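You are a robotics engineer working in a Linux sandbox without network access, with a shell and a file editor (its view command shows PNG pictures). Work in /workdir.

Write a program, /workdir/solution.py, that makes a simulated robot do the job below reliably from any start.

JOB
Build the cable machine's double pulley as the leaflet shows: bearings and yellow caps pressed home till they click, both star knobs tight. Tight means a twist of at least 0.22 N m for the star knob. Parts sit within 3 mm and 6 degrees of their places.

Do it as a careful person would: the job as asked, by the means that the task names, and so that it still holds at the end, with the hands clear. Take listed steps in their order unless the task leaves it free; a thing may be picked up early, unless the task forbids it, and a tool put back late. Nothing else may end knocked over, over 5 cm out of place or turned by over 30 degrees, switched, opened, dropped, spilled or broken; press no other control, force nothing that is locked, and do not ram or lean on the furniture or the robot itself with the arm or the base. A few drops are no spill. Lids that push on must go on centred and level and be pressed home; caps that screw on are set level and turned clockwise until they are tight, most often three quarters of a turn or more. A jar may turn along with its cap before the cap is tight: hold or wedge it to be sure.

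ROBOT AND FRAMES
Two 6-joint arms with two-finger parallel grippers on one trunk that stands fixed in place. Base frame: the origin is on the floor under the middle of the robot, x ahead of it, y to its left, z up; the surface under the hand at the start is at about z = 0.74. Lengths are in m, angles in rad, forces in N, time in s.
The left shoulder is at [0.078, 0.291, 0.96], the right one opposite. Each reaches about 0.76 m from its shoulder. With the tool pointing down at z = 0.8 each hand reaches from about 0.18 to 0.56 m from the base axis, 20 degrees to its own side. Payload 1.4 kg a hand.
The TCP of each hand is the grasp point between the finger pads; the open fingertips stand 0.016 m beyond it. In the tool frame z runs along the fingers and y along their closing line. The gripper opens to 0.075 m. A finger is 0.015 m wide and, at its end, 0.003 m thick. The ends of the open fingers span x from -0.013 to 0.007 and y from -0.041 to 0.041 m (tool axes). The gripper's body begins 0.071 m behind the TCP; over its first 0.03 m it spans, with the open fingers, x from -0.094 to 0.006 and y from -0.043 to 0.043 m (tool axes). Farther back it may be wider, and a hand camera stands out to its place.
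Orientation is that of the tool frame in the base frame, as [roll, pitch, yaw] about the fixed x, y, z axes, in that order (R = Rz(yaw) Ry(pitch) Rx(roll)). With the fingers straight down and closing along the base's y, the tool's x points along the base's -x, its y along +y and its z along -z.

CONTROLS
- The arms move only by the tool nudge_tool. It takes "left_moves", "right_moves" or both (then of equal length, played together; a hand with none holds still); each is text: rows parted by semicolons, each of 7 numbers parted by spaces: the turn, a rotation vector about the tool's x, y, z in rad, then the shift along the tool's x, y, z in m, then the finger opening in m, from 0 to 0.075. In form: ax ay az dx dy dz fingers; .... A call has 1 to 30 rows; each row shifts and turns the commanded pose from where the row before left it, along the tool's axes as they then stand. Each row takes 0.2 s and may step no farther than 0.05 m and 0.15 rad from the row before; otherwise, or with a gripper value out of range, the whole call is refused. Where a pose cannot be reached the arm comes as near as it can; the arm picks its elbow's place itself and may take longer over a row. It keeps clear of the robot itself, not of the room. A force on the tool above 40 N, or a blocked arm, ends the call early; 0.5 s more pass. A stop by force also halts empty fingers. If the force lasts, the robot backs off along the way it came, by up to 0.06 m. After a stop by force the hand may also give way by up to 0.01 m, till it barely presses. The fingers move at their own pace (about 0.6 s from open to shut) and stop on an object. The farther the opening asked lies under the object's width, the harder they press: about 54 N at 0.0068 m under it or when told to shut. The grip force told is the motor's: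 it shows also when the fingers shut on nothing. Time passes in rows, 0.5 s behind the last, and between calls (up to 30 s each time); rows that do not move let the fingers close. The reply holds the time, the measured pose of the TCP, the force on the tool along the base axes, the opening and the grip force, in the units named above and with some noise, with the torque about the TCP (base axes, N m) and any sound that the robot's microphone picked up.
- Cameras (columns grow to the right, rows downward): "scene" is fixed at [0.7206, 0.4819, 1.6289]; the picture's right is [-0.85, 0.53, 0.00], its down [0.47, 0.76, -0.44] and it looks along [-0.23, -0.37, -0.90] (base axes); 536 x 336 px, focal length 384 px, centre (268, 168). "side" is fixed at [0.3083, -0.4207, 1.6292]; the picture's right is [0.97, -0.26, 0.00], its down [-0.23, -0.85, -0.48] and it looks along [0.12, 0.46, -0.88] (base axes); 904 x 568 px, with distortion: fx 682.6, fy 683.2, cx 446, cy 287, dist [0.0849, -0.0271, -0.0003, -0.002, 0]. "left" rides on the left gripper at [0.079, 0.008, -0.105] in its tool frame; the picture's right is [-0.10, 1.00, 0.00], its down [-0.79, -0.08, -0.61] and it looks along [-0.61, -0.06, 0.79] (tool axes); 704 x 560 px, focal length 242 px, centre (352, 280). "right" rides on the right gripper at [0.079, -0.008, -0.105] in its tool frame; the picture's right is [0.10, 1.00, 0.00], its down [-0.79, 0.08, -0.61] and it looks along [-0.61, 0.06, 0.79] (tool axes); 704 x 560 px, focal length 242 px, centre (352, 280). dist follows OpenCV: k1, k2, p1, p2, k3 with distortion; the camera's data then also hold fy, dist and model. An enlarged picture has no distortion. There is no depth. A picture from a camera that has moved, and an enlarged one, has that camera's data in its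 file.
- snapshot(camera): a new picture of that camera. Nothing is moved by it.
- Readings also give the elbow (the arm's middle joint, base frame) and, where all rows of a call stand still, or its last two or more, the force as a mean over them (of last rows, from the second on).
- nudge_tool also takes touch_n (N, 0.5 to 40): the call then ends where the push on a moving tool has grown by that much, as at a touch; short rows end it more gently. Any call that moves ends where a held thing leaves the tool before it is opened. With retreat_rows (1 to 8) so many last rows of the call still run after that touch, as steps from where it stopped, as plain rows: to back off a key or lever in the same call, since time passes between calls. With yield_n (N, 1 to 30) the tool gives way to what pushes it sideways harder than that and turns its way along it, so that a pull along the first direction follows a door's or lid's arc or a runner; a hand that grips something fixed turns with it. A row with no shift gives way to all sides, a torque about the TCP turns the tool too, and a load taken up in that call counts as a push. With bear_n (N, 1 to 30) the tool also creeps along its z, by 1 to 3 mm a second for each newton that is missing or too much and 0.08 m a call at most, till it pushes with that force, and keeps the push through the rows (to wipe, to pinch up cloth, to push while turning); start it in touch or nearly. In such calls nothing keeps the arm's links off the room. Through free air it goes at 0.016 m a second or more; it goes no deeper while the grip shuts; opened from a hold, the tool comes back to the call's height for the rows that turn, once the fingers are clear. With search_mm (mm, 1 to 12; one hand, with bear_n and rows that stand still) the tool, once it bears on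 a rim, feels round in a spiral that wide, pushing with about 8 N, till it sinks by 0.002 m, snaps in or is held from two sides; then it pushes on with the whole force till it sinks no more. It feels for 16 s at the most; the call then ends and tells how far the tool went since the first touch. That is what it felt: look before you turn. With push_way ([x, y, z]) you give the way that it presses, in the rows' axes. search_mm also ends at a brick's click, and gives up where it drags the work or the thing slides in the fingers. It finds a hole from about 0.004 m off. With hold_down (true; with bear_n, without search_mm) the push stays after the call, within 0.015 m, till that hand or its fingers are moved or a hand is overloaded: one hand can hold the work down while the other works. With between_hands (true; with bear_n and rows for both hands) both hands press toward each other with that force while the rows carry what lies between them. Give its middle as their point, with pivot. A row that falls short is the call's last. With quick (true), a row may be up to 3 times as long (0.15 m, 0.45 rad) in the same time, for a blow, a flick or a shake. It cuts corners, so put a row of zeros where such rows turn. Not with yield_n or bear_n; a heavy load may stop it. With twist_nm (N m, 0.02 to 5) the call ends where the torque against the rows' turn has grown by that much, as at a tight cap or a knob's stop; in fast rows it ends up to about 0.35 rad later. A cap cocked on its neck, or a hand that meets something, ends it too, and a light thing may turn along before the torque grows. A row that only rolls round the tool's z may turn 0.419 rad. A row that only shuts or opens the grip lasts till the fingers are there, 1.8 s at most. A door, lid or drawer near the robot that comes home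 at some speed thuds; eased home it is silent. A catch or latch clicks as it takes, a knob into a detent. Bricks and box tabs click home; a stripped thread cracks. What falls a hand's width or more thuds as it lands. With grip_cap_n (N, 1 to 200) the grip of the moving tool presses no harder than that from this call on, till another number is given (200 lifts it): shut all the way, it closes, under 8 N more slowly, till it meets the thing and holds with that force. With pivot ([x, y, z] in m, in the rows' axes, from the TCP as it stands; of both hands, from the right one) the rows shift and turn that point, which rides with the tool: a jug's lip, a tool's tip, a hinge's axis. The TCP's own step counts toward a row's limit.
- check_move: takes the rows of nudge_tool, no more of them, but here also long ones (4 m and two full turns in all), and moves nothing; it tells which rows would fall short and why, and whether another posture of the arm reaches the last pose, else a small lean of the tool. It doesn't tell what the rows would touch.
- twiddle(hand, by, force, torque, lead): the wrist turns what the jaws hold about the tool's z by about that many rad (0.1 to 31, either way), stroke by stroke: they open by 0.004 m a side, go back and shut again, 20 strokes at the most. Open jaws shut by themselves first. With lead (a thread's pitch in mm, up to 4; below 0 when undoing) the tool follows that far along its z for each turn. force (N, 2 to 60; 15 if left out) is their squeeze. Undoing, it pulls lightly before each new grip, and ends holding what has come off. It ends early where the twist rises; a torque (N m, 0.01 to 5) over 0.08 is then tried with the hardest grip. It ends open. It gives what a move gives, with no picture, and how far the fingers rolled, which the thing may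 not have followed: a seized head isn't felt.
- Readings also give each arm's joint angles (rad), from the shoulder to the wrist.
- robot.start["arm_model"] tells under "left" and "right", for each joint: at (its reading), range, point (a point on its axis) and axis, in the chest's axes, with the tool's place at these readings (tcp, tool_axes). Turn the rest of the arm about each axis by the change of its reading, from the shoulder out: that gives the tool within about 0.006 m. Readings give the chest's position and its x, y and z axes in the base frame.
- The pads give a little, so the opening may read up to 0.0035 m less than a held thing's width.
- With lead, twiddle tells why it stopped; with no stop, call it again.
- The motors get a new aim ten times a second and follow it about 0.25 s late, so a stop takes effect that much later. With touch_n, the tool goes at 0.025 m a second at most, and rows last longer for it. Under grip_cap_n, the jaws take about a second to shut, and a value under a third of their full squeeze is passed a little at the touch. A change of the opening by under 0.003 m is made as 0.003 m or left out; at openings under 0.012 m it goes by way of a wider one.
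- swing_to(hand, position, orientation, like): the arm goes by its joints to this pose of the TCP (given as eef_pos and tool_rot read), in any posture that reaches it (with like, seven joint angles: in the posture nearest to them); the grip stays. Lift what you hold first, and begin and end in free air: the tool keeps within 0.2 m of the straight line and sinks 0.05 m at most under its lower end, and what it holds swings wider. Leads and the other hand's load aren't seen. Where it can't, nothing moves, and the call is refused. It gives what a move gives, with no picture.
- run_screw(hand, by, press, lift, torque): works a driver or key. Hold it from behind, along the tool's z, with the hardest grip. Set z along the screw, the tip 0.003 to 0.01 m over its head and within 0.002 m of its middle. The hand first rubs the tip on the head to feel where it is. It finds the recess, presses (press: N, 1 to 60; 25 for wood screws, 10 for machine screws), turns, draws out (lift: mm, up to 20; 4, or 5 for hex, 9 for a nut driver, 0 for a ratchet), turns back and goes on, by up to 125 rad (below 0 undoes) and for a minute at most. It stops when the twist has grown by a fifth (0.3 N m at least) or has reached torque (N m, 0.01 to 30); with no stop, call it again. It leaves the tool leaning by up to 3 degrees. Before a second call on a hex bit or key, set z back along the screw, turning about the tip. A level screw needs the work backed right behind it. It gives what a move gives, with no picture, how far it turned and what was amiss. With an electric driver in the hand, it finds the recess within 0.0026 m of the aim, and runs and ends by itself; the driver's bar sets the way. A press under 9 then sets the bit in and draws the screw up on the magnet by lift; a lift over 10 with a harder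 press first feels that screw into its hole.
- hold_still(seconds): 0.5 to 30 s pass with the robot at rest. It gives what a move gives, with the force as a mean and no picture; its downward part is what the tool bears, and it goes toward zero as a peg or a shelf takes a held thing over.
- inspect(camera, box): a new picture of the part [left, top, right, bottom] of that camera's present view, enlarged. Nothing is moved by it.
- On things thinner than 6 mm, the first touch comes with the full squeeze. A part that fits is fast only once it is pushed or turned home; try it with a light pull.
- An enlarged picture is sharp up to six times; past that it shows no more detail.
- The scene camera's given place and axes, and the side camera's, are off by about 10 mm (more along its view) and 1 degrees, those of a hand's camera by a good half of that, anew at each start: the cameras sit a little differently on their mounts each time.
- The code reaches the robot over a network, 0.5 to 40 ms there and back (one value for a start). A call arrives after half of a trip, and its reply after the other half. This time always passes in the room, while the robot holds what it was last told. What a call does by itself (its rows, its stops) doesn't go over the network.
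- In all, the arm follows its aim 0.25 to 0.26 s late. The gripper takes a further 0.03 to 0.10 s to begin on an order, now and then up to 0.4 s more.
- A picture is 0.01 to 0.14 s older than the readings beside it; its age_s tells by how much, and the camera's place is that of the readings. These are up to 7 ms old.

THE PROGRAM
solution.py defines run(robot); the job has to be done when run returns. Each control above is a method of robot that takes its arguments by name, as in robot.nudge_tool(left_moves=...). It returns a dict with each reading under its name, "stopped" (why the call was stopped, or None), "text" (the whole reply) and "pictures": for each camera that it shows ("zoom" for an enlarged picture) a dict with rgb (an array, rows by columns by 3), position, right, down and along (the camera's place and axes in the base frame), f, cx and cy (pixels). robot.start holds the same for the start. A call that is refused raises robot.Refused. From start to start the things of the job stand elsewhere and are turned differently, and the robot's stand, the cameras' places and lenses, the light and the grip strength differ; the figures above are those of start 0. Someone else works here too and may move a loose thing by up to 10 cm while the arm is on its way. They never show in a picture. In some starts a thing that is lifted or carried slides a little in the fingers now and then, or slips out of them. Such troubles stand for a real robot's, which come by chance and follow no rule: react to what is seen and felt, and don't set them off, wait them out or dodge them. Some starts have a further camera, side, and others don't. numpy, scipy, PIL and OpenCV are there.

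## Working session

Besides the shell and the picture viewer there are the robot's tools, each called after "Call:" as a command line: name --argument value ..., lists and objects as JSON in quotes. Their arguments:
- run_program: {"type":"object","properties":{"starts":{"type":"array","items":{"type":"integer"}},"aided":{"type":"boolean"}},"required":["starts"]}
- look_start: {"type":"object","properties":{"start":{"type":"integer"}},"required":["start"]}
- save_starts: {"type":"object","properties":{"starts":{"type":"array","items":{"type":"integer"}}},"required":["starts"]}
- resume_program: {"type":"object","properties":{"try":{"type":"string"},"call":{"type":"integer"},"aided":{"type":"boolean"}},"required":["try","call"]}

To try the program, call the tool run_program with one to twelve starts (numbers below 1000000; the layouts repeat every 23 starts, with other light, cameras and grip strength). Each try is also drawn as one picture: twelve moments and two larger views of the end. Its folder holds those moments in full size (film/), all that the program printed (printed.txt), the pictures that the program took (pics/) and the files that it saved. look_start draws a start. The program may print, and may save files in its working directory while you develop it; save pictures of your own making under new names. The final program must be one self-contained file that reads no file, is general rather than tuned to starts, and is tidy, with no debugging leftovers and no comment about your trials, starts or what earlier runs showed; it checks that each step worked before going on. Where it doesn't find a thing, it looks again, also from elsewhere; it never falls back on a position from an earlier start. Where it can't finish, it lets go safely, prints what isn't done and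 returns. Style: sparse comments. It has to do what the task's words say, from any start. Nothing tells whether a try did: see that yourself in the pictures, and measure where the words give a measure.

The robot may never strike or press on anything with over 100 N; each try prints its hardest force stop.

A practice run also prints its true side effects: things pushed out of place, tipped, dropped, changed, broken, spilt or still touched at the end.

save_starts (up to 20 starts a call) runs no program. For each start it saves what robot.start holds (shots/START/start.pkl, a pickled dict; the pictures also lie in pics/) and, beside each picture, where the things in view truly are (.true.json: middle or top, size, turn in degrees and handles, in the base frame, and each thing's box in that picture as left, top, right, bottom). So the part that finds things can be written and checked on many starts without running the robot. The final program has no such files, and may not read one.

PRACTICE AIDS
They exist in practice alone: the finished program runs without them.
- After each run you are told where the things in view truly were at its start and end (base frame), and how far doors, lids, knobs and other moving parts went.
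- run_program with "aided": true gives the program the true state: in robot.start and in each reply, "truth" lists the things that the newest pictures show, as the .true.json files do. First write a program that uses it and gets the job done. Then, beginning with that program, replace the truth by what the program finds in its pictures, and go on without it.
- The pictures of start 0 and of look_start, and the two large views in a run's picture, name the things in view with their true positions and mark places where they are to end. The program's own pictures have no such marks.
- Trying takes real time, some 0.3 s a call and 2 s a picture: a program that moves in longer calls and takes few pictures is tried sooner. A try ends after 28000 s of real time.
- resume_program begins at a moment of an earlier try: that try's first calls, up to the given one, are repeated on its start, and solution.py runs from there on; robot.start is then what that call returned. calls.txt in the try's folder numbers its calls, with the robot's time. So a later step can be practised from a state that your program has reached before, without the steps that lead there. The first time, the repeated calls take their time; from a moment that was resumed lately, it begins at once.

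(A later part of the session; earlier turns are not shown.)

```bash
cd /workdir/dev; cat p1_core.py p2_vision.py
```

```text
"""Builds the cable machine's double pulley with two soft arms and their hand cameras."""
from collections import Counter
from itertools import product

import cv2
import numpy as np
from scipy.spatial import cKDTree
from scipy.spatial.transform import Rotation

MM = 0.001
TABLE = 0.74
UP = np.array([0.0, 0.0, 1.0])


class Failed(Exception):
    """A step did not work."""


# ---------------------------------------------------------------- geometry

def rx(a):
    c, s = np.cos(a), np.sin(a)
    return np.array([[1, 0, 0], [0, c, -s], [0, s, c]])


def ry(a):
    c, s = np.cos(a), np.sin(a)
    return np.array([[c, 0, s], [0, 1, 0], [-s, 0, c]])


def rz(a):
    c, s = np.cos(a), np.sin(a)
    return np.array([[c, -s, 0], [s, c, 0], [0, 0, 1]])


def turn(w):
    return Rotation.from_rotvec(w).as_matrix()


def rotvec(R):
    return Rotation.from_matrix(R).as_rotvec()


def pose(R=np.eye(3), p=(0, 0, 0)):
    T = np.eye(4)
    T[:3, :3], T[:3, 3] = R, p
    return T


def inv(T):
    return pose(T[:3, :3].T, -T[:3, :3].T @ T[:3, 3])


def apply(T, points):
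    return np.asarray(points) @ T[:3, :3].T + T[:3, 3]


def shifted(T, by):
    return pose(T[:3, :3], T[:3, 3] + by)


def changed(T, d):
    """T turned about its own origin by d[:3] and shifted by d[3:]."""
    return pose(turn(d[:3]) @ T[:3, :3], T[:3, 3] + d[3:])


def change(T, since):
    return np.r_[rotvec(T[:3, :3] @ since[:3, :3].T), T[:3, 3] - since[:3, 3]]


def on_table(x, y, yaw=0.0, height=0.0):
    return pose(rz(yaw), (x, y, TABLE + height))


def heading(T):
    return np.arctan2(T[1, 0], T[0, 0])


def wrap(a, period=2 * np.pi):
    return (a + period / 2) % period - period / 2


def norm(v):
    return np.linalg.norm(v, axis=-1)


# ---------------------------------------------------------------- kinematics

SIGN = {'left': 1, 'right': -1}
SHOULDER = {side: np.array([0.06, 0.3 * s, 0.96]) for side, s in SIGN.items()}
DOWN = np.diag([-1.0, 1.0, -1.0])
Q_LOW = np.array([-2.2, -1.2, 0.42, -1.47, 0.2, -1.99])
Q_HIGH = np.array([2.2, 1.95, 2.9, 1.47, 2.94, 1.99])


def chain(side, q):
    """The tool's pose, and a point and the direction of each joint axis."""
    s = SIGN[side]
    A = rz(-s * q[0])
    upper = SHOULDER[side] + A @ [0.02, 0, 0]
    elbow = upper + A @ ry(q[1]) @ [0, 0, 0.264]
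    fore = elbow + A @ ry(q[1] + q[2] - np.pi / 2) @ [0.245, 0, 0.06]
    B = A @ ry(q[1] + q[2] + q[3] - np.pi)
    wrist = fore + B @ [0, 0, -0.074]
    C = B @ rx(s * (q[4] - np.pi / 2))
    R = C @ rz(s * q[5]) @ DOWN
    points = np.array([SHOULDER[side], upper, elbow, fore, wrist, wrist])
    axes = np.array([-s * UP, A[:, 1], A[:, 1], A[:, 1], s * B[:, 0], s * C[:, 2]])
    return pose(R, wrist + R @ [0.044, 0, 0.1663]), points, axes


def fk(side, q):
    return chain(side, q)[0]


def jacobian(side, q, point=(0, 0, 0)):
    """Turn and shift of a point of the tool for each joint."""
    T, points, axes = chain(side, q)
    return np.c_[axes, np.cross(axes, apply(T, point) - points)].T


def ik(side, T):
    s = SIGN[side]
    W = apply(T, [-0.044, 0, -0.1663]) - SHOULDER[side]
    azimuth = np.arctan2(W[1], W[0])
    M = rz(-azimuth) @ T[:3, :3] @ DOWN
    pitch = np.arctan2(M[0, 2], M[2, 2])
    r = np.hypot(W[0], W[1]) - 0.02 + 0.074 * np.sin(pitch)
    z = W[2] + 0.074 * np.cos(pitch)
    a, b = 0.264, np.hypot(0.245, 0.06)
    cosine = (r * r + z * z - a * a - b * b) / (2 * a * b)
    if abs(cosine) > 1:
        return None
    bend = np.arccos(cosine)
    upper = np.arctan2(r, z) - np.arctan2(b * np.sin(bend), a + b * cosine)
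    elbow = bend + np.arctan2(0.06, 0.245)
    return np.array([-s * azimuth, upper, elbow, pitch - upper - elbow + np.pi,
                     np.pi / 2 - s * np.arcsin(np.clip(M[1, 2], -1, 1)), s * np.arctan2(M[1, 0], M[1, 1])])


def gravity_load(side, q):
    """Rough torque of the arm's own weight on each joint."""
    T, points, axes = chain(side, q)
    masses = ((1.2, (points[1] + points[2]) / 2, 2), (0.9, (points[2] + points[3]) / 2, 3),
              (0.45, points[3], 3), (0.8, apply(T, [-0.04, 0, -0.12]), 6))
    load = np.zeros(6)
    for mass, at, n in masses:
        lever = at - points[:n]
        load[:n] += 9.81 * mass * (axes[:n, 1] * lever[:, 0] - axes[:n, 0] * lever[:, 1])
    return load


def facing(yaw, tilt, roll=0.0):
    """Tool axes: fingers down, their tips swung toward yaw by tilt, closing across it."""
    return rz(yaw) @ rx(roll) @ ry(-tilt) @ DOWN


def bearing_from(side, p):
    return np.arctan2(p[1] - SHOULDER[side][1], p[0] - SHOULDER[side][0])


def nominal_mount(side):
    s = SIGN[side]
    return pose(rz(0.098 * s) @ ry(-0.6587) @ rz(np.pi / 2), (0.0792, 0.0077 * s, -0.105))


# ---------------------------------------------------------------- the hand's shape

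TIP = np.array([0.006, 0.0, 0.016])


def hand_distance(P, opening):
    """Lower bound of the distance from points (tool axes) to fingers and gripper body."""
    x, y, back = P[..., 0], np.abs(P[..., 1]), TIP[2] - P[..., 2]
    out = y - opening / 2
    thick = np.minimum(0.003 + np.maximum(0.16 * back, 0.42 * (back - 0.0135)), 0.024)
    finger = np.maximum.reduce([-back, back - 0.09, x - 0.0065, (-0.0045 - 0.86 * back - x) * 0.76,
                                -out, (out - thick) * 0.92])
    body = np.maximum.reduce([0.087 - back, back - 0.26, x - 0.0065, -0.094 - x, y - 0.046])
    return np.minimum(finger, body)


# ---------------------------------------------------------------- edge models
# An edge sample is a row: point, tangent, outward normal, and how the colour differs inside from outside.
# A shape gives its edge samples as seen from an eye, and the solids that hide what lies behind them.

ANY, LIGHT, DARK = (0, 0, 0), (1, 0, 0), (-1, 0, 0)
RED, LIT_RED, ORANGE = (0, 1, 0), (0.7, 0.7, 0), (0, 0.7, 0.7)
YELLOW, BLUE, BLEACHED = (0, 0, 1), (-0.6, -0.5, -0.6), (0.5, -0.6, -0.6)


def line(a, b, normal, colour, n):
    a, b = np.array(a, float), np.array(b, float)
    points = a + (b - a) * (np.arange(n)[:, None] + 0.5) / n
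    return np.c_[points, np.tile(np.r_[(b - a) / norm(b - a), normal, colour], (n, 1))]


def rim(eye, r, z, colour, n=32, chamfer=0.0, sense=1, x=0.0, lobe=0.0):
    """A circular edge; of a chamfer, the outermost edge that the eye sees."""
    a = (np.arange(n) + 0.5) * 2 * np.pi / n
    radial, along = np.c_[np.cos(a), np.sin(a), 0 * a], np.c_[-np.sin(a), np.cos(a), 0 * a]
    radius = (r + lobe * np.cos(6 * a))[:, None]
    points = [x, 0, z] + radius * radial
    tangent = radius * along - 6 * lobe * np.sin(6 * a)[:, None] * radial
    seen = np.sum((sense * radial + UP) * (eye - points), axis=1) > 0
    points -= chamfer * np.where(seen[:, None], UP, sense * radial)
    return np.c_[points, tangent / norm(tangent)[:, None], sense * radial, np.tile(colour, (n, 1))]


def flanks(eye, r, z0, z1, colour, n, x=0.0):
    toward = np.arctan2(eye[1], eye[0] - x)
    spread = np.arccos(min(1.0, r / (np.hypot(eye[0] - x, eye[1]) + 1e-9)))
    normals = [np.array([np.cos(a), np.sin(a), 0]) for a in (toward - spread, toward + spread)]
    return np.vstack([line([x, 0, z0] + r * out, [x, 0, z1] + r * out, out, colour, n) for out in normals])


def tube(bore, r, z0, z1, chamfer=0.0, x=0.0, lobe=0.0):
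    def contains(P, margin):
        hit = (P[..., 2] > z0 - margin) & (P[..., 2] < z1 + margin) & (np.abs(P[..., 1]) < r + lobe + margin)
        dx, dy, z = (P[hit] - [x, 0, 0]).T
        cut = np.maximum(0, z - z1 + chamfer) - margin
        radius = np.hypot(dx, dy)
        hit[hit] = (radius < r - cut + (lobe and lobe * np.cos(6 * np.arctan2(dy, dx)))) & ((radius > bore + cut) | (bore == 0))
        return hit
    return [contains]


def board(thick, holes):
    def contains(P, margin):
        hit = (np.abs(P - [0, 0, thick / 2]) < np.array([HALF_LENGTH, HALF_WIDTH, thick / 2]) + margin).all(-1)
        for x, r in holes:
            hit[hit] = np.hypot(P[hit][:, 0] - x, P[hit][:, 1]) > r - margin
        return hit
    return [contains]


def slab(eye, thick, n):
    corners = np.array([[1, 1], [-1, 1], [-1, -1], [1, -1]]) * [HALF_LENGTH, HALF_WIDTH]
    edges = []
    for i, count in enumerate((n, n // 2, n, n // 2)):
        a, b = corners[i], corners[(i + 1) % 4]
        normal = np.r_[(a + b) / norm(a + b), 0]
        near = (eye[:2] - a) @ normal[:2] > 0
        edges.append(line([*a, thick], [*b, thick], normal, LIT_RED if near else RED, count))
        if near:
            edges.append(line([*a, 0], [*b, 0], normal, RED, count // 2))
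    return edges


HALF_LENGTH, HALF_WIDTH = 92 * MM, 27.85 * MM
AXLES, POSTS = (-41 * MM, 41 * MM), (-81 * MM, 0.0, 81 * MM)
AXLE_TOP, POST_TOP, PLATE_TOP, COVER_SEAT = 59.4 * MM, 54.4 * MM, 3.95 * MM, 39 * MM
D = dict(sp_r=9.5, sp_h=8., sp_c=.72, sp_b=5.34, sp_bc=1.,
         be_r=15., be_h=9., be_c=.9, be_o=12.5, be_i=8.16, be_z=8.96, be_b=5.42, be_bc=1.,
         sh_r=29., sh_h=18., sh_c=1.1, sh_p=15.39, sh_pc=.87, sh_f=8.87, sh_b=5.38, sh_z=.86,
         sl_r=8., sl_h=35., sl_c=.89, sl_b=4.36, sl_bc=1.06,
         ca_r=7.5, ca_h=14., ca_c=.3, ca_r0=7.5, ca_z=.1,
         kn_t=16.8, kn_tl=1.61, kn_h=24., kn_b=18.06, kn_bl=1.78, kn_z=12.64, kn_u=11.42,
         co_h=5., co_a=5.5, co_p=4.5, co_c=.3)
class _D:
    def __getattr__(s, k): return D[k] * MM
d = _D()


def post_shape(x):
    r, top, chamfer = (4.87 * MM, AXLE_TOP, 0.94 * MM) if x in AXLES else (3.87 * MM, POST_TOP, 1.25 * MM)
    return lambda eye: ([flanks(eye, r, 0.01, top - 0.003, ANY, 12, x), rim(eye, r - chamfer, top, ANY, 20, x=x),
                         rim(eye, r, top - chamfer, ANY, 16, x=x)], tube(0, r, 0, top, chamfer, x))


def plate_shape(eye):
    posts = [post_shape(x)(eye) for x in POSTS + AXLES]
    return slab(eye, PLATE_TOP, 44) + sum((edges for edges, _ in posts), []), sum((solids for _, solids in posts), [])


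def cover_shape(eye):
    holes = [(x, d.co_a) for x in AXLES] + [(x, d.co_p) for x in POSTS]
    return slab(eye, d.co_h, 44) + [rim(eye, r, d.co_h, LIT_RED, 20, d.co_c, -1, x) for x, r in holes], board(d.co_h, holes)


def spacer_shape(eye):
    return ([rim(eye, d.sp_r, d.sp_h, ANY, 48, d.sp_c), rim(eye, d.sp_b, d.sp_h, LIGHT, 32, d.sp_bc, -1),
             rim(eye, d.sp_r, 0.4 * MM, ANY, 32)], tube(d.sp_b, d.sp_r, 0, d.sp_h, d.sp_bc))


def bearing_shape(eye):
    return ([rim(eye, d.be_o, d.be_z, ORANGE, 56), rim(eye, d.be_i, d.be_z, ORANGE, 36, sense=-1),
             rim(eye, d.be_r, d.be_h, ANY, 24, d.be_c), rim(eye, d.be_b, d.be_h, ANY, 16, d.be_bc, -1)],
            tube(d.be_b, d.be_r, 0, d.be_h, d.be_c))


def sheave_shape(eye):
    return ([rim(eye, d.sh_r, d.sh_h, DARK, 56, d.sh_c), rim(eye, d.sh_r, d.sh_z, DARK, 48),
             rim(eye, d.sh_p, d.sh_h, ANY, 36, d.sh_pc, -1), rim(eye, d.sh_p - .0004, d.sh_f, LIGHT, 36),
             rim(eye, d.sh_b, d.sh_f, ANY, 20, sense=-1)],
            tube(d.sh_p, d.sh_r, 0, d.sh_h, d.sh_c) + tube(d.sh_b, d.sh_r, 0, d.sh_f))


def sleeve_shape(eye):
    return ([rim(eye, d.sl_r, d.sl_h, ANY, 36, d.sl_c), rim(eye, d.sl_b, d.sl_h, LIGHT, 24, d.sl_bc, -1),
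             rim(eye, d.sl_r, 0.3 * MM, BLUE, 36), flanks(eye, d.sl_r, 1 * MM, 33 * MM, BLUE, 16)],
            tube(d.sl_b, d.sl_r, 0, d.sl_h, d.sl_c))


def cap_shape(eye):
    return ([rim(eye, 6.9 * MM, 13.7 * MM, ANY, 36), rim(eye, 7.5 * MM, 0.35 * MM, YELLOW, 56),
             flanks(eye, 7.5 * MM, 1 * MM, 13 * MM, YELLOW, 12)], tube(0, 7.5 * MM, 0, 13.7 * MM, 0.6 * MM))


def knob_shape(eye):
    return ([rim(eye, d.kn_t, d.kn_h, ANY, 72, lobe=d.kn_tl), rim(eye, d.kn_b, d.kn_z, DARK, 72, lobe=d.kn_bl),
             rim(eye, d.kn_u, 0, DARK, 24)],
            tube(0, d.kn_b, d.kn_z, d.kn_h, d.kn_b - d.kn_t + .0003, lobe=d.kn_bl) + tube(0, d.kn_u, 0, d.kn_z))


LEAFLET_TOP = np.array([0.15, 0, 0.259])


def leaflet_shape(_eye):
    side = np.array([0, 0.208, 0])
    return [line(-side, side, (-0.5, 0, -0.87), BLEACHED, 60)] + [
        line(s * side, s * side + LEAFLET_TOP, (0, s, 0), ANY, 30) for s in (-1, 1)], []


def finger_shape(opening):
    def shape(_eye):
        edges = []
        for s in (-1, 1):
            for a, b, normal, n in (((6.23, 2.99, 14), (6.12, 6.32, -4), (0, s, 0), 14),
                                    ((6.2, 7.03, -10), (6.23, 14.54, -28), (0, s, 0), 14),
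                                    ((5.92, 1.2, 16), (5.92, 2.2, 16), (0, 0, 1), 5),
                                    ((4, 0, 15.54), (-4, 0, 15.5), (0, -s, 0), 10),
                                    ((-6.78, 0, 13.5), (-23.48, 0.1, -6), (0, -s, 0), 14)):
                a, b = ((np.array(p) * MM + [0, opening / 2, 0]) * [1, s, 1] for p in (a, b))
                edges.append(line(a, b, normal, DARK, n))
        return edges, []
    return shape


def inside(P, solids, margin):
    hit = np.zeros(P.shape[:-1], bool)
    for contains in solids:
        hit |= contains(P, margin)
    return hit


# ---------------------------------------------------------------- pictures

RAY = np.r_[np.arange(0.6, 4, 0.7), np.arange(4, 30, 1.5), np.arange(30, 120, 3)] * MM


def sample(image, u):
    u = u.astype(np.float32)
    return cv2.remap(image, u[..., 0], u[..., 1], cv2.INTER_LINEAR, borderMode=cv2.BORDER_REPLICATE)


class Match:
    """A fitted pose with its information matrix and the share of edges found."""

    def __init__(self, T, information=np.zeros((6, 6)), quality=0.0, count=0):
        self.T, self.information, self.quality, self.count = T, information, quality, count

    def merit(self):
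        return self.quality * np.sqrt(self.count)


class View:
    """One picture with its camera's pose, and what is known to stand in the way."""

    def __init__(self, picture, T):
        self.rgb, self.f, self.T = picture['rgb'], picture['f'], T
        self.centre = np.array([picture['cx'], picture['cy']]) - 0.5
        self.size = np.array(self.rgb.shape[1::-1])
        self.hand, self.screens = None, []
        r, g, b = cv2.split(cv2.GaussianBlur(self.rgb.astype(np.float32), (0, 0), 0.7))
        self.features = cv2.merge([(r + g + b) / 3, 1.2 * (r - g), 1.2 * (g - b)])

    def project(self, P):
        X = apply(inv(self.T), P)
        return self.centre + self.f * X[..., :2] / np.maximum(X[..., 2:], 1e-3)

    def along_ray(self, p, height):
        """The point at a height above the table that this camera sees at the same pixel as p."""
        eye = self.T[:3, 3]
        return eye + (p - eye) * (TABLE + height - eye[2]) / (p[2] - eye[2])

    def scale(self, p):
        """Pixels to a metre at p."""
        return self.f / max(apply(inv(self.T), p)[2], 0.03)

    def shows(self, P, border=3):
        u = self.project(P)
        return (apply(inv(self.T), P)[..., 2] > 0.02) & ((u > border) & (u < self.size - 1 - border)).all(-1)

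    def rays(self, P):
        way = self.T[:3, 3] - P
        return P[:, None] + RAY[:, None] * (way / norm(way)[:, None])[:, None]

    def screened(self, rays):
        hit = np.zeros(len(rays), bool)
        if self.hand is not None:
            tool, opening = self.hand
            way = rays[:, 0] - self.T[:3, 3]
            steps = np.arange(0.05, 0.16, 0.003)
            near_eye = self.T[:3, 3] + steps[:, None] * (way / norm(way)[:, None])[:, None]
            hit |= (hand_distance(apply(inv(tool), rays), opening) < np.minimum(0.03 * RAY, MM)).any(1)
            hit |= ((hand_distance(apply(inv(tool), near_eye), opening) < MM) & (steps < norm(way)[:, None] - 0.1)).any(1)
        for T, solids in self.screens:
            hit |= inside(apply(inv(T), rays), solids, 0.3 * MM).any(1)
        return hit

    def edges(self, shape, T):
        """The visible edge samples: points, their pixels, their normals in the picture, their colours."""
        edges, solids = shape(inv(T)[:3] @ self.T[:, 3])
        E = np.vstack(edges)
        E = E[self.shows(apply(T, E[:, :3]))]
        rays = self.rays(apply(T, E[:, :3]))
        E = E[~(inside(apply(inv(T), rays), solids, -0.25 * MM).any(1) | self.screened(rays))]
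        u, ahead, out = (self.project(apply(T, E[:, :3] + 1e-4 * w)) for w in (0, E[:, 3:6], E[:, 6:9]))
        n = (ahead - u)[:, ::-1] * [1, -1]
        n *= (np.where(np.sum(n * (out - u), axis=1) < 0, -1, 1) / (norm(n) + 1e-12))[:, None]
        return E[:, :3], u, n, E[:, 9:]

    def blurred(self, sigma):
        return self.features if sigma < 0.9 else cv2.GaussianBlur(self.features, (0, 0), sigma)

    @staticmethod
    def strength(step, brightness, colours):
        """How much a colour step looks like the expected edge."""
        signed = np.maximum(np.einsum('ijk,ik->ij', step, colours), 0)
        contrast = np.where(colours.any(1)[:, None], signed, norm(step)) / (brightness + 20)
        return np.sqrt(np.clip((contrast - 0.025) / 0.1, 0, None))

    def search(self, shape, T, shifts, step):
        """Scores the shape at T moved by each of the shifts, which lie a step apart."""
        P, _, n, colours = self.edges(shape, T)
        if len(P) < 10:
            return np.zeros(len(shifts))
        gap = max(1.0, 0.6 * step * self.scale(T[:3, 3]))
        image = self.blurred(gap * 0.8)
        u = self.project(apply(T, P)[:, None] + shifts)
        a, b = sample(image, u - gap * n[:, None]), sample(image, u + gap * n[:, None])
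        found = self.strength(a - b, (a[..., 0] + b[..., 0]) / 2, colours)
        return np.mean(np.minimum(found, 1.5) * ((u > 0) & (u < self.size - 1)).all(-1), axis=0)

    def peaks(self, u, n, colours, reach):
        """Candidate edges along each normal: their offsets in pixels and their strengths."""
        step = max(1.0, reach / 14)
        along = np.arange(-reach - 2 * step, reach + 2.5 * step, step)
        image, across = self.blurred(0.6 * step), n[:, ::-1] * [-1, 1]
        profile = sum(sample(image, (u + k * across)[:, None] + along[:, None] * n[:, None]) for k in (-1.5, 0, 1.5)) / 3
        s = self.strength(profile[:, :-2] - profile[:, 2:], profile[:, 1:-1, 0], colours) ** 2
        a, b, c = s[:, :-2], s[:, 1:-1], s[:, 2:]
        at = along[2:-2] + step * np.clip(0.5 * (a - c) / np.minimum(a - 2 * b + c, -1e-9), -0.5, 0.5)
        return at, np.where((b >= a) & (b > c), np.sqrt(b), 0)

    def fit(self, shape, T, sigma, reaches, prior=None, slack=0.2 * MM):
        """Pulls the shape onto the picture's edges; sigma tells how far its pose may stray from the prior."""
        prior = T if prior is None else prior
        stiffness = np.diag(np.array(sigma, float) ** -2)
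        for reach in reaches:
            P, u, n, colours = self.edges(shape, T)
            if len(P) < 12:
                return Match(T)
            reach = max(3.0, reach * self.scale(apply(T, P).mean(0)))
            at, strength = self.peaks(u, n, colours, reach)
            rows = np.arange(len(P))
            for spread in np.geomspace(0.6 * reach, max(0.8, 0.2 * reach), 5):
                X = apply(T, P)
                moved = np.sum((self.project(X) - u) * n, axis=1)
                best = np.argmax(np.minimum(strength, 1.6) * np.exp(-0.5 * ((at - moved[:, None]) / spread) ** 2), axis=1)
                error, found = at[rows, best] - moved, strength[rows, best]
                weight = np.minimum(found, 1) / (1 + (error / (0.6 * spread)) ** 2) ** 2 / (2 * spread) ** 2
                C = apply(inv(self.T), X)
                G = self.f / C[:, 2:] * np.c_[n, -np.sum(n * C[:, :2], axis=1) / C[:, 2]] @ self.T[:3, :3].T
                J = np.c_[np.cross(X - T[:3, 3], G), G]
                information = J.T @ (J * weight[:, None])
                T = changed(T, np.linalg.solve(information + stiffness, J.T @ (weight * error) - stiffness @ change(T, prior)))
        good = (np.abs(error) < max(1.0, slack * self.scale(T[:3, 3]))) & (found > 0.3)
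        return Match(T, information, good.mean(), good.sum())


def told_pose(picture):
    U, _, V = np.linalg.svd(np.array([picture['right'], picture['down'], picture['along']]).T)
    return pose(U @ V, picture['position'])


def photograph(robot, camera, T, at=None, zoom=1.0):
    """A view from the camera that stands at T, enlarged round a point."""
    if zoom <= 1:
        return View(robot.snapshot(camera=camera)['pictures'][camera], T)
    lens = robot.start['pictures'][camera]
    size, X = np.array(lens['rgb'].shape[1::-1]), apply(inv(T), at)
    half = np.round(size / 2 / zoom)
    middle = np.round(np.clip([lens['cx'], lens['cy']] + lens['f'] * X[:2] / max(X[2], 0.01), half, size - half))
    box = [int(v) for v in (*(middle - half), *(middle + half))]
    return View(robot.inspect(camera=camera, box=box)['pictures']['zoom'], T)


def panorama(robot, camera, T, n):
    """The camera's whole view, put together from n by n enlarged pictures."""
    lens = robot.start['pictures'][camera]
    size = np.array(lens['rgb'].shape[1::-1])
    rgb, centre = np.zeros((*size[::-1] * n, 3), np.uint8), n * np.array([lens['cx'], lens['cy']])
    tile = size // n + 4
    for i, j in np.ndindex(n, n):
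        corner = (size - tile) * [i, j] // (n - 1)
        picture = robot.inspect(camera=camera, box=[int(v) for v in (*corner, *(corner + tile))])['pictures']['zoom']
        scale = n * lens['f'] / picture['f']
        M = np.c_[scale * np.eye(2), centre - 0.5 - scale * (np.array([picture['cx'], picture['cy']]) - 0.5)]
        cv2.warpAffine(picture['rgb'], M, rgb.shape[1::-1], rgb, borderMode=cv2.BORDER_TRANSPARENT)
    return View({'rgb': rgb, 'f': n * lens['f'], 'cx': centre[0], 'cy': centre[1]}, T)
```

```bash
cd /workdir/dev; python3 sh.py 022_start22 3 600 0 2 4 8 10 12; cat t3.py; cat p3_arm.py
```

```text
from lib import *
def load(run):
    L=pickle.load(open(f'/workdir/runs/{run}/log.pkl','rb'))
    if run.startswith('012'):
        v0,_=pic(run,0,L);rgb=cv2.resize(v0.rgb,None,fx=3,fy=3,interpolation=cv2.INTER_CUBIC);c=(v0.centre+.5)*3
        for n in range(1,7):
            v,_=pic(run,n,L);k=3*v0.f/v.f;cv2.warpAffine(np.ascontiguousarray(v.rgb),np.c_[k*np.eye(2),c-.5-k*v.centre],rgb.shape[1::-1],rgb,borderMode=cv2.BORDER_TRANSPARENT)
        return View(dict(rgb=rgb,f=3*v0.f,cx=c[0],cy=c[1]),v0.T)
    return pic(run,0,L)[0]
runs=[os.path.basename(r) for a in sys.argv[2:] for r in sorted(glob.glob(f'/workdir/runs/{a}*'))];VERB[0]=int(sys.argv[1]);ims=[]
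for run in runs:
    v=load(run);t=time.time();g=Ground(v)
    truth=pickle.load(open(f'/workdir/runs/{run}/truth.pkl','rb'))
    K=g.plates({PLATE:0,COVER:.014},[]);Lf=sum((g.leaflet(k) for k in K if k.kind is COVER),[])
    F=g.small_things({k:k.count for k in KINDS.values()},K+Lf)
    off=[min((T[:2,3]-f.T[:2,3] for n,T in truth if n==f.kind.name),key=norm) for f in K if f.kind is PLATE];off=off[0] if off else 0
    print(run,'t %.1f'%(time.time()-t),'leaflet',len(Lf),'|'.join(k.name.split()[0][:4]+' '+' '.join('%.0f'%(1e3*min(norm(T[:2,3]-f.T[:2,3]-off) for n,T in truth if n==k.name)) for f in F+K if f.kind is k)+' MISSING'*(sum(f.kind is k for f in F+K)<k.count) for k in KINDS.values()))
    im=v.rgb[:,:,::-1].copy()
    for f in F+K+Lf: draw(v,f.kind.shape,f.T,im=im)
    cv2.imwrite(f'/tmp/{run}.png',im)


# ---------------------------------------------------------------- calibration

class Calibration:
    """Kalman filter over each arm's joint offsets, sag and camera mount, and the axle plate's place."""
    PRIOR = np.r_[0.012, 0.035, 0.03, 0.04, 0.035, 0.05, 0.0015, 0.002, 0.003, 0.003, [0.008] * 3, [0.004] * 3]
    PLAY = np.array([2.5, 1.5, 1.5, 2.0, 3.0, 3.5]) * 1e-3

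    def __init__(self):
        mean = np.zeros(16)
        mean[6:10] = 0.001, 0.002, 0.002, 0.003
        self.x = np.r_[mean, mean, 0, 0, 0]
        self.P = np.diag(np.r_[self.PRIOR, self.PRIOR, 1, 1, 1] ** 2)
        self.block = {'left': np.arange(16), 'right': np.arange(16, 32)}

    def link_error(self, side, q, x=None):
        x = (self.x if x is None else x)[self.block[side]]
        load = gravity_load(side, q)
        return x[:6] + np.r_[0, x[6:10] * [load[1], load[2], np.tanh(load[3] / 0.2), np.tanh(load[4] / 0.1)], 0]

    def tool(self, side, q, x=None):
        return fk(side, q + self.link_error(side, q, x))

    def mount(self, side, x=None):
        return changed(nominal_mount(side), (self.x if x is None else x)[self.block[side]][10:])

    def camera(self, side, q, x=None):
        return self.tool(side, q, x) @ self.mount(side, x)

    def plate(self):
        return on_table(*self.x[32:])

    def plate_moved(self, T, shift, angle):
        self.x[32:] = T[0, 3], T[1, 3], heading(T)
        self.P[32:], self.P[:, 32:] = 0, 0
        self.P[32:, 32:] = np.diag([shift, shift, angle]) ** 2

    def update(self, residual, noise):
        x = self.x.copy()
        for _ in range(3):
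            r = residual(x)
            H = np.array([residual(x + 1e-5 * e) - r for e in np.eye(len(x))]).T / 1e-5
            gain = self.P @ H.T @ np.linalg.inv(H @ self.P @ H.T + noise)
            x = self.x - gain @ (r + H @ (self.x - x))
        keep = np.eye(len(x)) - gain @ H
        self.x, self.P = x, keep @ self.P @ keep.T + gain @ noise @ gain.T

    def see_fingers(self, side, view, match):
        seen = inv(view.T) @ match.T
        self.update(lambda x: change(view.T @ inv(self.mount(side, x)), view.T @ seen),
                    np.linalg.inv(match.information + np.eye(6)) + np.diag([4e-3] * 3 + [1e-4] * 3) ** 2)

    def see_plate(self, side, q, view, match):
        seen = inv(view.T) @ match.T
        J = jacobian(side, q, apply(inv(self.tool(side, q)), match.T[:3, 3])) * self.PLAY
        self.update(lambda x: change(self.camera(side, q, x) @ seen, on_table(*x[32:])),
                    np.linalg.inv(match.information + np.eye(6)) + J @ J.T + np.diag([1e-3] * 3 + [3e-4] * 3) ** 2)


# ---------------------------------------------------------------- arms

STIFFNESS = np.array([80.0, 80.0, 80.0, 10.0, 10.0, 10.0])
FRICTION_BAND = np.array([9, 27, 17, 22, 19, 14]) * 1e-3
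BREAKAWAY = np.array([12, 32, 23, 25, 19, 15]) * 1e-3
SHOULDER_ONLY = np.eye(6)[1]
OPEN = 0.075


class Stopped(Failed):
    """A move ended early."""


class Arm:
    """One arm, driven by its joints so that their friction can be allowed for."""

    def __init__(self, robot, side, calibration):
        self.robot, self.side, self.calibration = robot, side, calibration
        self.band = {1: FRICTION_BAND.copy(), -1: FRICTION_BAND.copy()}
        self.breakaway = {1: BREAKAWAY.copy(), -1: BREAKAWAY.copy()}
        self.clicks, self.calibrated, self.aim_known, self.torques = 0, False, False, []
        self.read(robot.start)
        self.aim, self.opening = self.q.copy(), OPEN
        self.load, self.in_hand, self.held_width, self.weight = None, None, None, 0.0

    def read(self, reply):
        q = np.delete(np.array(reply[self.side + '_joint angles'], float), 2)
        told = pose(Rotation.from_euler('xyz', reply[self.side + '_tool_rot']).as_matrix(), reply[self.side + '_eef_pos'])
        weight = 1 / np.array([7e-4] * 3 + [1e-4] * 3)
        J = jacobian(self.side, q) * weight[:, None]
        self.q = q + np.linalg.solve(J.T @ J + np.eye(6) / 6e-4 ** 2, J.T @ (weight * change(told, fk(self.side, q))))
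        self.width = reply[self.side + '_gripper_width']
        self.grip = reply[self.side + '_grasp_force']
        self.wrench = np.r_[reply[self.side + '_ft_torque'], reply[self.side + '_wrist_force']]
        self.text = reply['text']
        self.clicks += any('snap' in line or 'click' in line for line in self.text.split('\n') if line.startswith('heard'))

    def tool(self, q=None):
        return self.calibration.tool(self.side, self.q if q is None else q)

    def holds(self):
        return abs(self.width - self.held_width) < 0.003

    def solve(self, T, margin=0.0):
        """Joint readings that truly put the tool at T, or None."""
        true = ik(self.side, T)
        if true is None:
            return None
        q = true - self.calibration.link_error(self.side, true)
        return q if (q > Q_LOW + margin).all() and (q < Q_HIGH - margin).all() else None

    def need(self, T):
        q = self.solve(T)
        if q is None:
            raise Failed(f'the {self.side} arm does not reach')
        return q

    def effort(self, q, force):
        """How far the aim must lie beyond q for the fingertips to exert a force."""
        return jacobian(self.side, q, TIP)[3:].T @ force / STIFFNESS

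    def drag(self, q):
        """Each joint's friction at q against that at mid reach: the shoulder's grows with its load."""
        return 1 + SHOULDER_ONLY * 0.08 * (abs(gravity_load(self.side, q)[1]) + 0.4 * self.weight - 7.5)

    def rest(self, q, way=0):
        """The aim in the middle of the friction band round q, or at its edge for joints that move."""
        lead = (self.band[1] - self.band[-1]) / 2 + way * (self.band[1] + self.band[-1]) / 2
        return q + lead * self.drag(q) + self.effort(q, self.weight * UP)

    def swing(self, q):
        """Moves by an absolute command, after which the aim is known for sure."""
        T = fk(self.side, q)
        self.read(self.robot.swing_to(hand=self.side, position=T[:3, 3].tolist(), like=np.insert(q, 2, 0).tolist(),
                                      orientation=Rotation.from_matrix(T[:3, :3]).as_euler('xyz').tolist()))
        self.aim, self.aim_known = q.copy(), True

    def play(self, aims, openings=None, **options):
        """Sends joint aims, one a row."""
        rows, before = [], fk(self.side, self.aim)
        for i, aim in enumerate(aims):
            aim = np.clip(aim, Q_LOW - 0.055, Q_HIGH + 0.055)
            T = fk(self.side, aim)
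            d = change(T, before)
            parts = int(max(1, np.ceil(norm(d[:3]) / 0.145), np.ceil(norm(d[3:]) / 0.048)))
            opening = self.opening if openings is None else openings[i]
            for _ in range(parts):
                R = before[:3, :3].T
                rows.append((np.r_[R @ d[:3] / parts, R @ d[3:] / parts, np.clip(opening, 0, OPEN)], aim))
                before = changed(before, d / parts)
        for i in range(0, len(rows), 30):
            batch = rows[i:i + 30]
            moves = '; '.join(' '.join(f'{v:.7f}' for v in row) for row, _ in batch)
            reply = self.robot.nudge_tool(**{self.side + '_moves': moves}, **options)
            self.read(reply)
            self.aim, self.opening = batch[-1][1], batch[-1][0][6]
            if reply['stopped'] or 'out of reach' in reply['text']:
                self.aim, self.aim_known = self.q.copy(), False
                raise Stopped(reply['stopped'] or f'the {self.side} arm does not reach')

    def leading(self, path):
        """Aims for a list of joint readings that lead each joint by its friction, and each joint's last way."""
        way, turning_point, aims = np.zeros(6), self.q, []
        for q in path:
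            moving = np.abs(q - turning_point) > 0.002
            way = np.where(moving, np.sign(q - turning_point), way)
            turning_point = np.where(moving, q, turning_point)
            aims.append(self.rest(q, way))
        return aims, way

    def follow(self, path, opening=None, free=True):
        """Runs along a list of joint readings; in free air, learns the friction from where it ends."""
        aims, way = self.leading(path)
        last_stretch = path[-1] - np.vstack([self.q, path])[-min(4, len(path) + 1)]
        aims += [aims[-1]] * 2 + [self.rest(path[-1])]
        self.play(aims, None if opening is None else [opening] * len(aims))
        if free and self.weight < 2:
            for j in np.flatnonzero(last_stretch * way > 0.012):
                band = self.band[int(way[j])]
                short = np.clip(way[j] * (path[-1][j] - self.q[j]), -0.01, 0.01)
                band[j] = np.clip(band[j] + 0.4 * short, 0.3 * FRICTION_BAND[j], 2 * FRICTION_BAND[j])

    def straight(self, T, step=0.012, since=None):
        """Joint readings along the straight line to T."""
        since = self.tool() if since is None else since
        d = change(T, since)
        n = int(max(1, np.ceil(norm(d[3:]) / step), np.ceil(norm(d[:3]) / (8 * step))))
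        between = [self.solve(changed(since, d * k / n)) for k in range(1, n)]
        return [q for q in between if q is not None] + [self.need(T)]

    def pulse(self, dq):
        """Shifts joints by less than they slip: a short kick past the friction, then back to its middle."""
        before, way = self.q, np.sign(dq)
        push = np.where(way > 0, self.breakaway[1], self.breakaway[-1]) * self.drag(before) + 1.3 * np.abs(dq)
        kick = np.where(way == 0, self.rest(before), before + way * push + self.effort(before, self.weight * UP))
        self.play([kick, kick, self.rest(before + dq)])
        moved = (self.q - before) * way
        for j in np.flatnonzero(way):
            breakaway = self.breakaway[int(way[j])]
            short = max(0.004, abs(dq[j])) if moved[j] < 0.0007 else 0.7 * (abs(dq[j]) - moved[j])
            breakaway[j] = np.clip(breakaway[j] + np.clip(short, -0.005, 0.005), 0.4 * BREAKAWAY[j], 1.8 * BREAKAWAY[j])

    def poised(self, T, gap):
        """The joint readings from which the shoulder alone lowers the tool by gap to T."""
        q = self.need(T)
        return q + SHOULDER_ONLY * gap / jacobian(self.side, q, TIP)[5, 1]

    def miss(self, T, point, gap):
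        """How far a point of the tool is from being poised over T (sideways, in height, in heading), and its Jacobian."""
        J = jacobian(self.side, self.q, point)
        skew = np.eye(6)[[3, 4, 5, 2]]
        skew[:2, 5] = -J[3:5, 1] / J[5, 1]
        return skew @ change(T @ pose(p=point), self.tool() @ pose(p=point)) + [0, 0, gap, 0], skew @ J

    def coarseness(self):
        """How much less finely than usual the arm moves as it nears full stretch."""
        return np.clip(1 + 6 * (0.95 - self.q[2]), 1, 2.5)

    def trim(self, T, point, gap, sideways, upward, heading_error=1.0):
        """Poises a point of the tool over its place at T, within these tolerances."""
        coarse = self.coarseness()
        gap += (coarse - 1) * upward
        for attempt in range(14):
            miss, J = self.miss(T, point, gap)
            wrong = np.array([norm(miss[:2]) > sideways] * 2 + [abs(miss[2]) > coarse * upward, abs(miss[3]) > heading_error])
            dq = self.poised(T, gap) - self.q
            if attempt < 3 and (np.abs(dq) > np.array([6, 14, 8, 18, 18, 14]) * 1e-3 * coarse ** np.array([0, 2, 2, 2, 0, 0])).any():
                dq[np.abs(dq) < 0.003] = 0
            elif not wrong.any():
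                break
            else:
                wrong[:2] |= wrong[3]
                joints, dq = np.array([3, 4, 1, 5])[wrong], np.zeros(6)
                dq[joints] = np.linalg.solve(J[wrong][:, joints], miss[wrong])
                dq[:5] *= np.abs(dq[:5]) * norm(J[:3, :5].T) > 0.5 * sideways
            self.pulse(dq)

    def dip(self, height):
        """Lowers the fingertips by the shoulder alone, which keeps them on a known arc."""
        dq = SHOULDER_ONLY * -height / jacobian(self.side, self.q, TIP)[5, 1]
        self.follow([self.q + dq * k for k in (0.35, 0.7, 1.0)], free=False)

    def feel(self, depth, sway, swivel=0.0):
        """Bears down lightly by the shoulder while the wrist circles, so that the chamfers guide the load."""
        effort = self.effort(self.q, -UP * STIFFNESS[1] * depth / jacobian(self.side, self.q, TIP)[5, 1] ** 2)
        goal = self.rest(self.q, SHOULDER_ONLY) + effort
        reach = (self.band[1] + self.band[-1]) / 2 + np.array([0, 0, 0, sway, 1.3 * sway, swivel])
        circle = [goal + reach * [0, 0, 0, np.cos(a), np.sin(a), np.cos(a / 2) * (swivel > 0)] for a in np.arange(16) * np.pi / 4]
        self.play([goal] + circle + [goal, goal, self.rest(self.q) + SHOULDER_ONLY * effort])

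    def bear(self, force):
        """Presses the fingertips, already in touch, straight down."""
        effort = self.effort(self.q, -force * UP)
        goal = self.rest(self.q, np.clip(effort / 0.015, -1, 1)) + effort
        self.play(list(np.linspace(self.aim, goal, 7)[1:]) + [goal] * 2)

    def relax(self):
        self.play(list(np.linspace(self.aim, self.rest(self.q), 2 + int(np.abs(self.aim - self.q).max() / 0.04))[1:]))

    def set_opening(self, opening):
        steps = list(np.linspace(self.opening, opening, 2 + int(abs(opening - self.opening) / 0.005))[1:]) + [opening] * 2
        self.play([self.aim] * len(steps), steps)

    def look(self, at=None, zoom=1.0):
        """A picture from the hand camera, enlarged round a point."""
        view = photograph(self.robot, self.side, self.calibration.camera(self.side, self.q), at, zoom)
        view.hand = self.tool(), self.width
        return view
```

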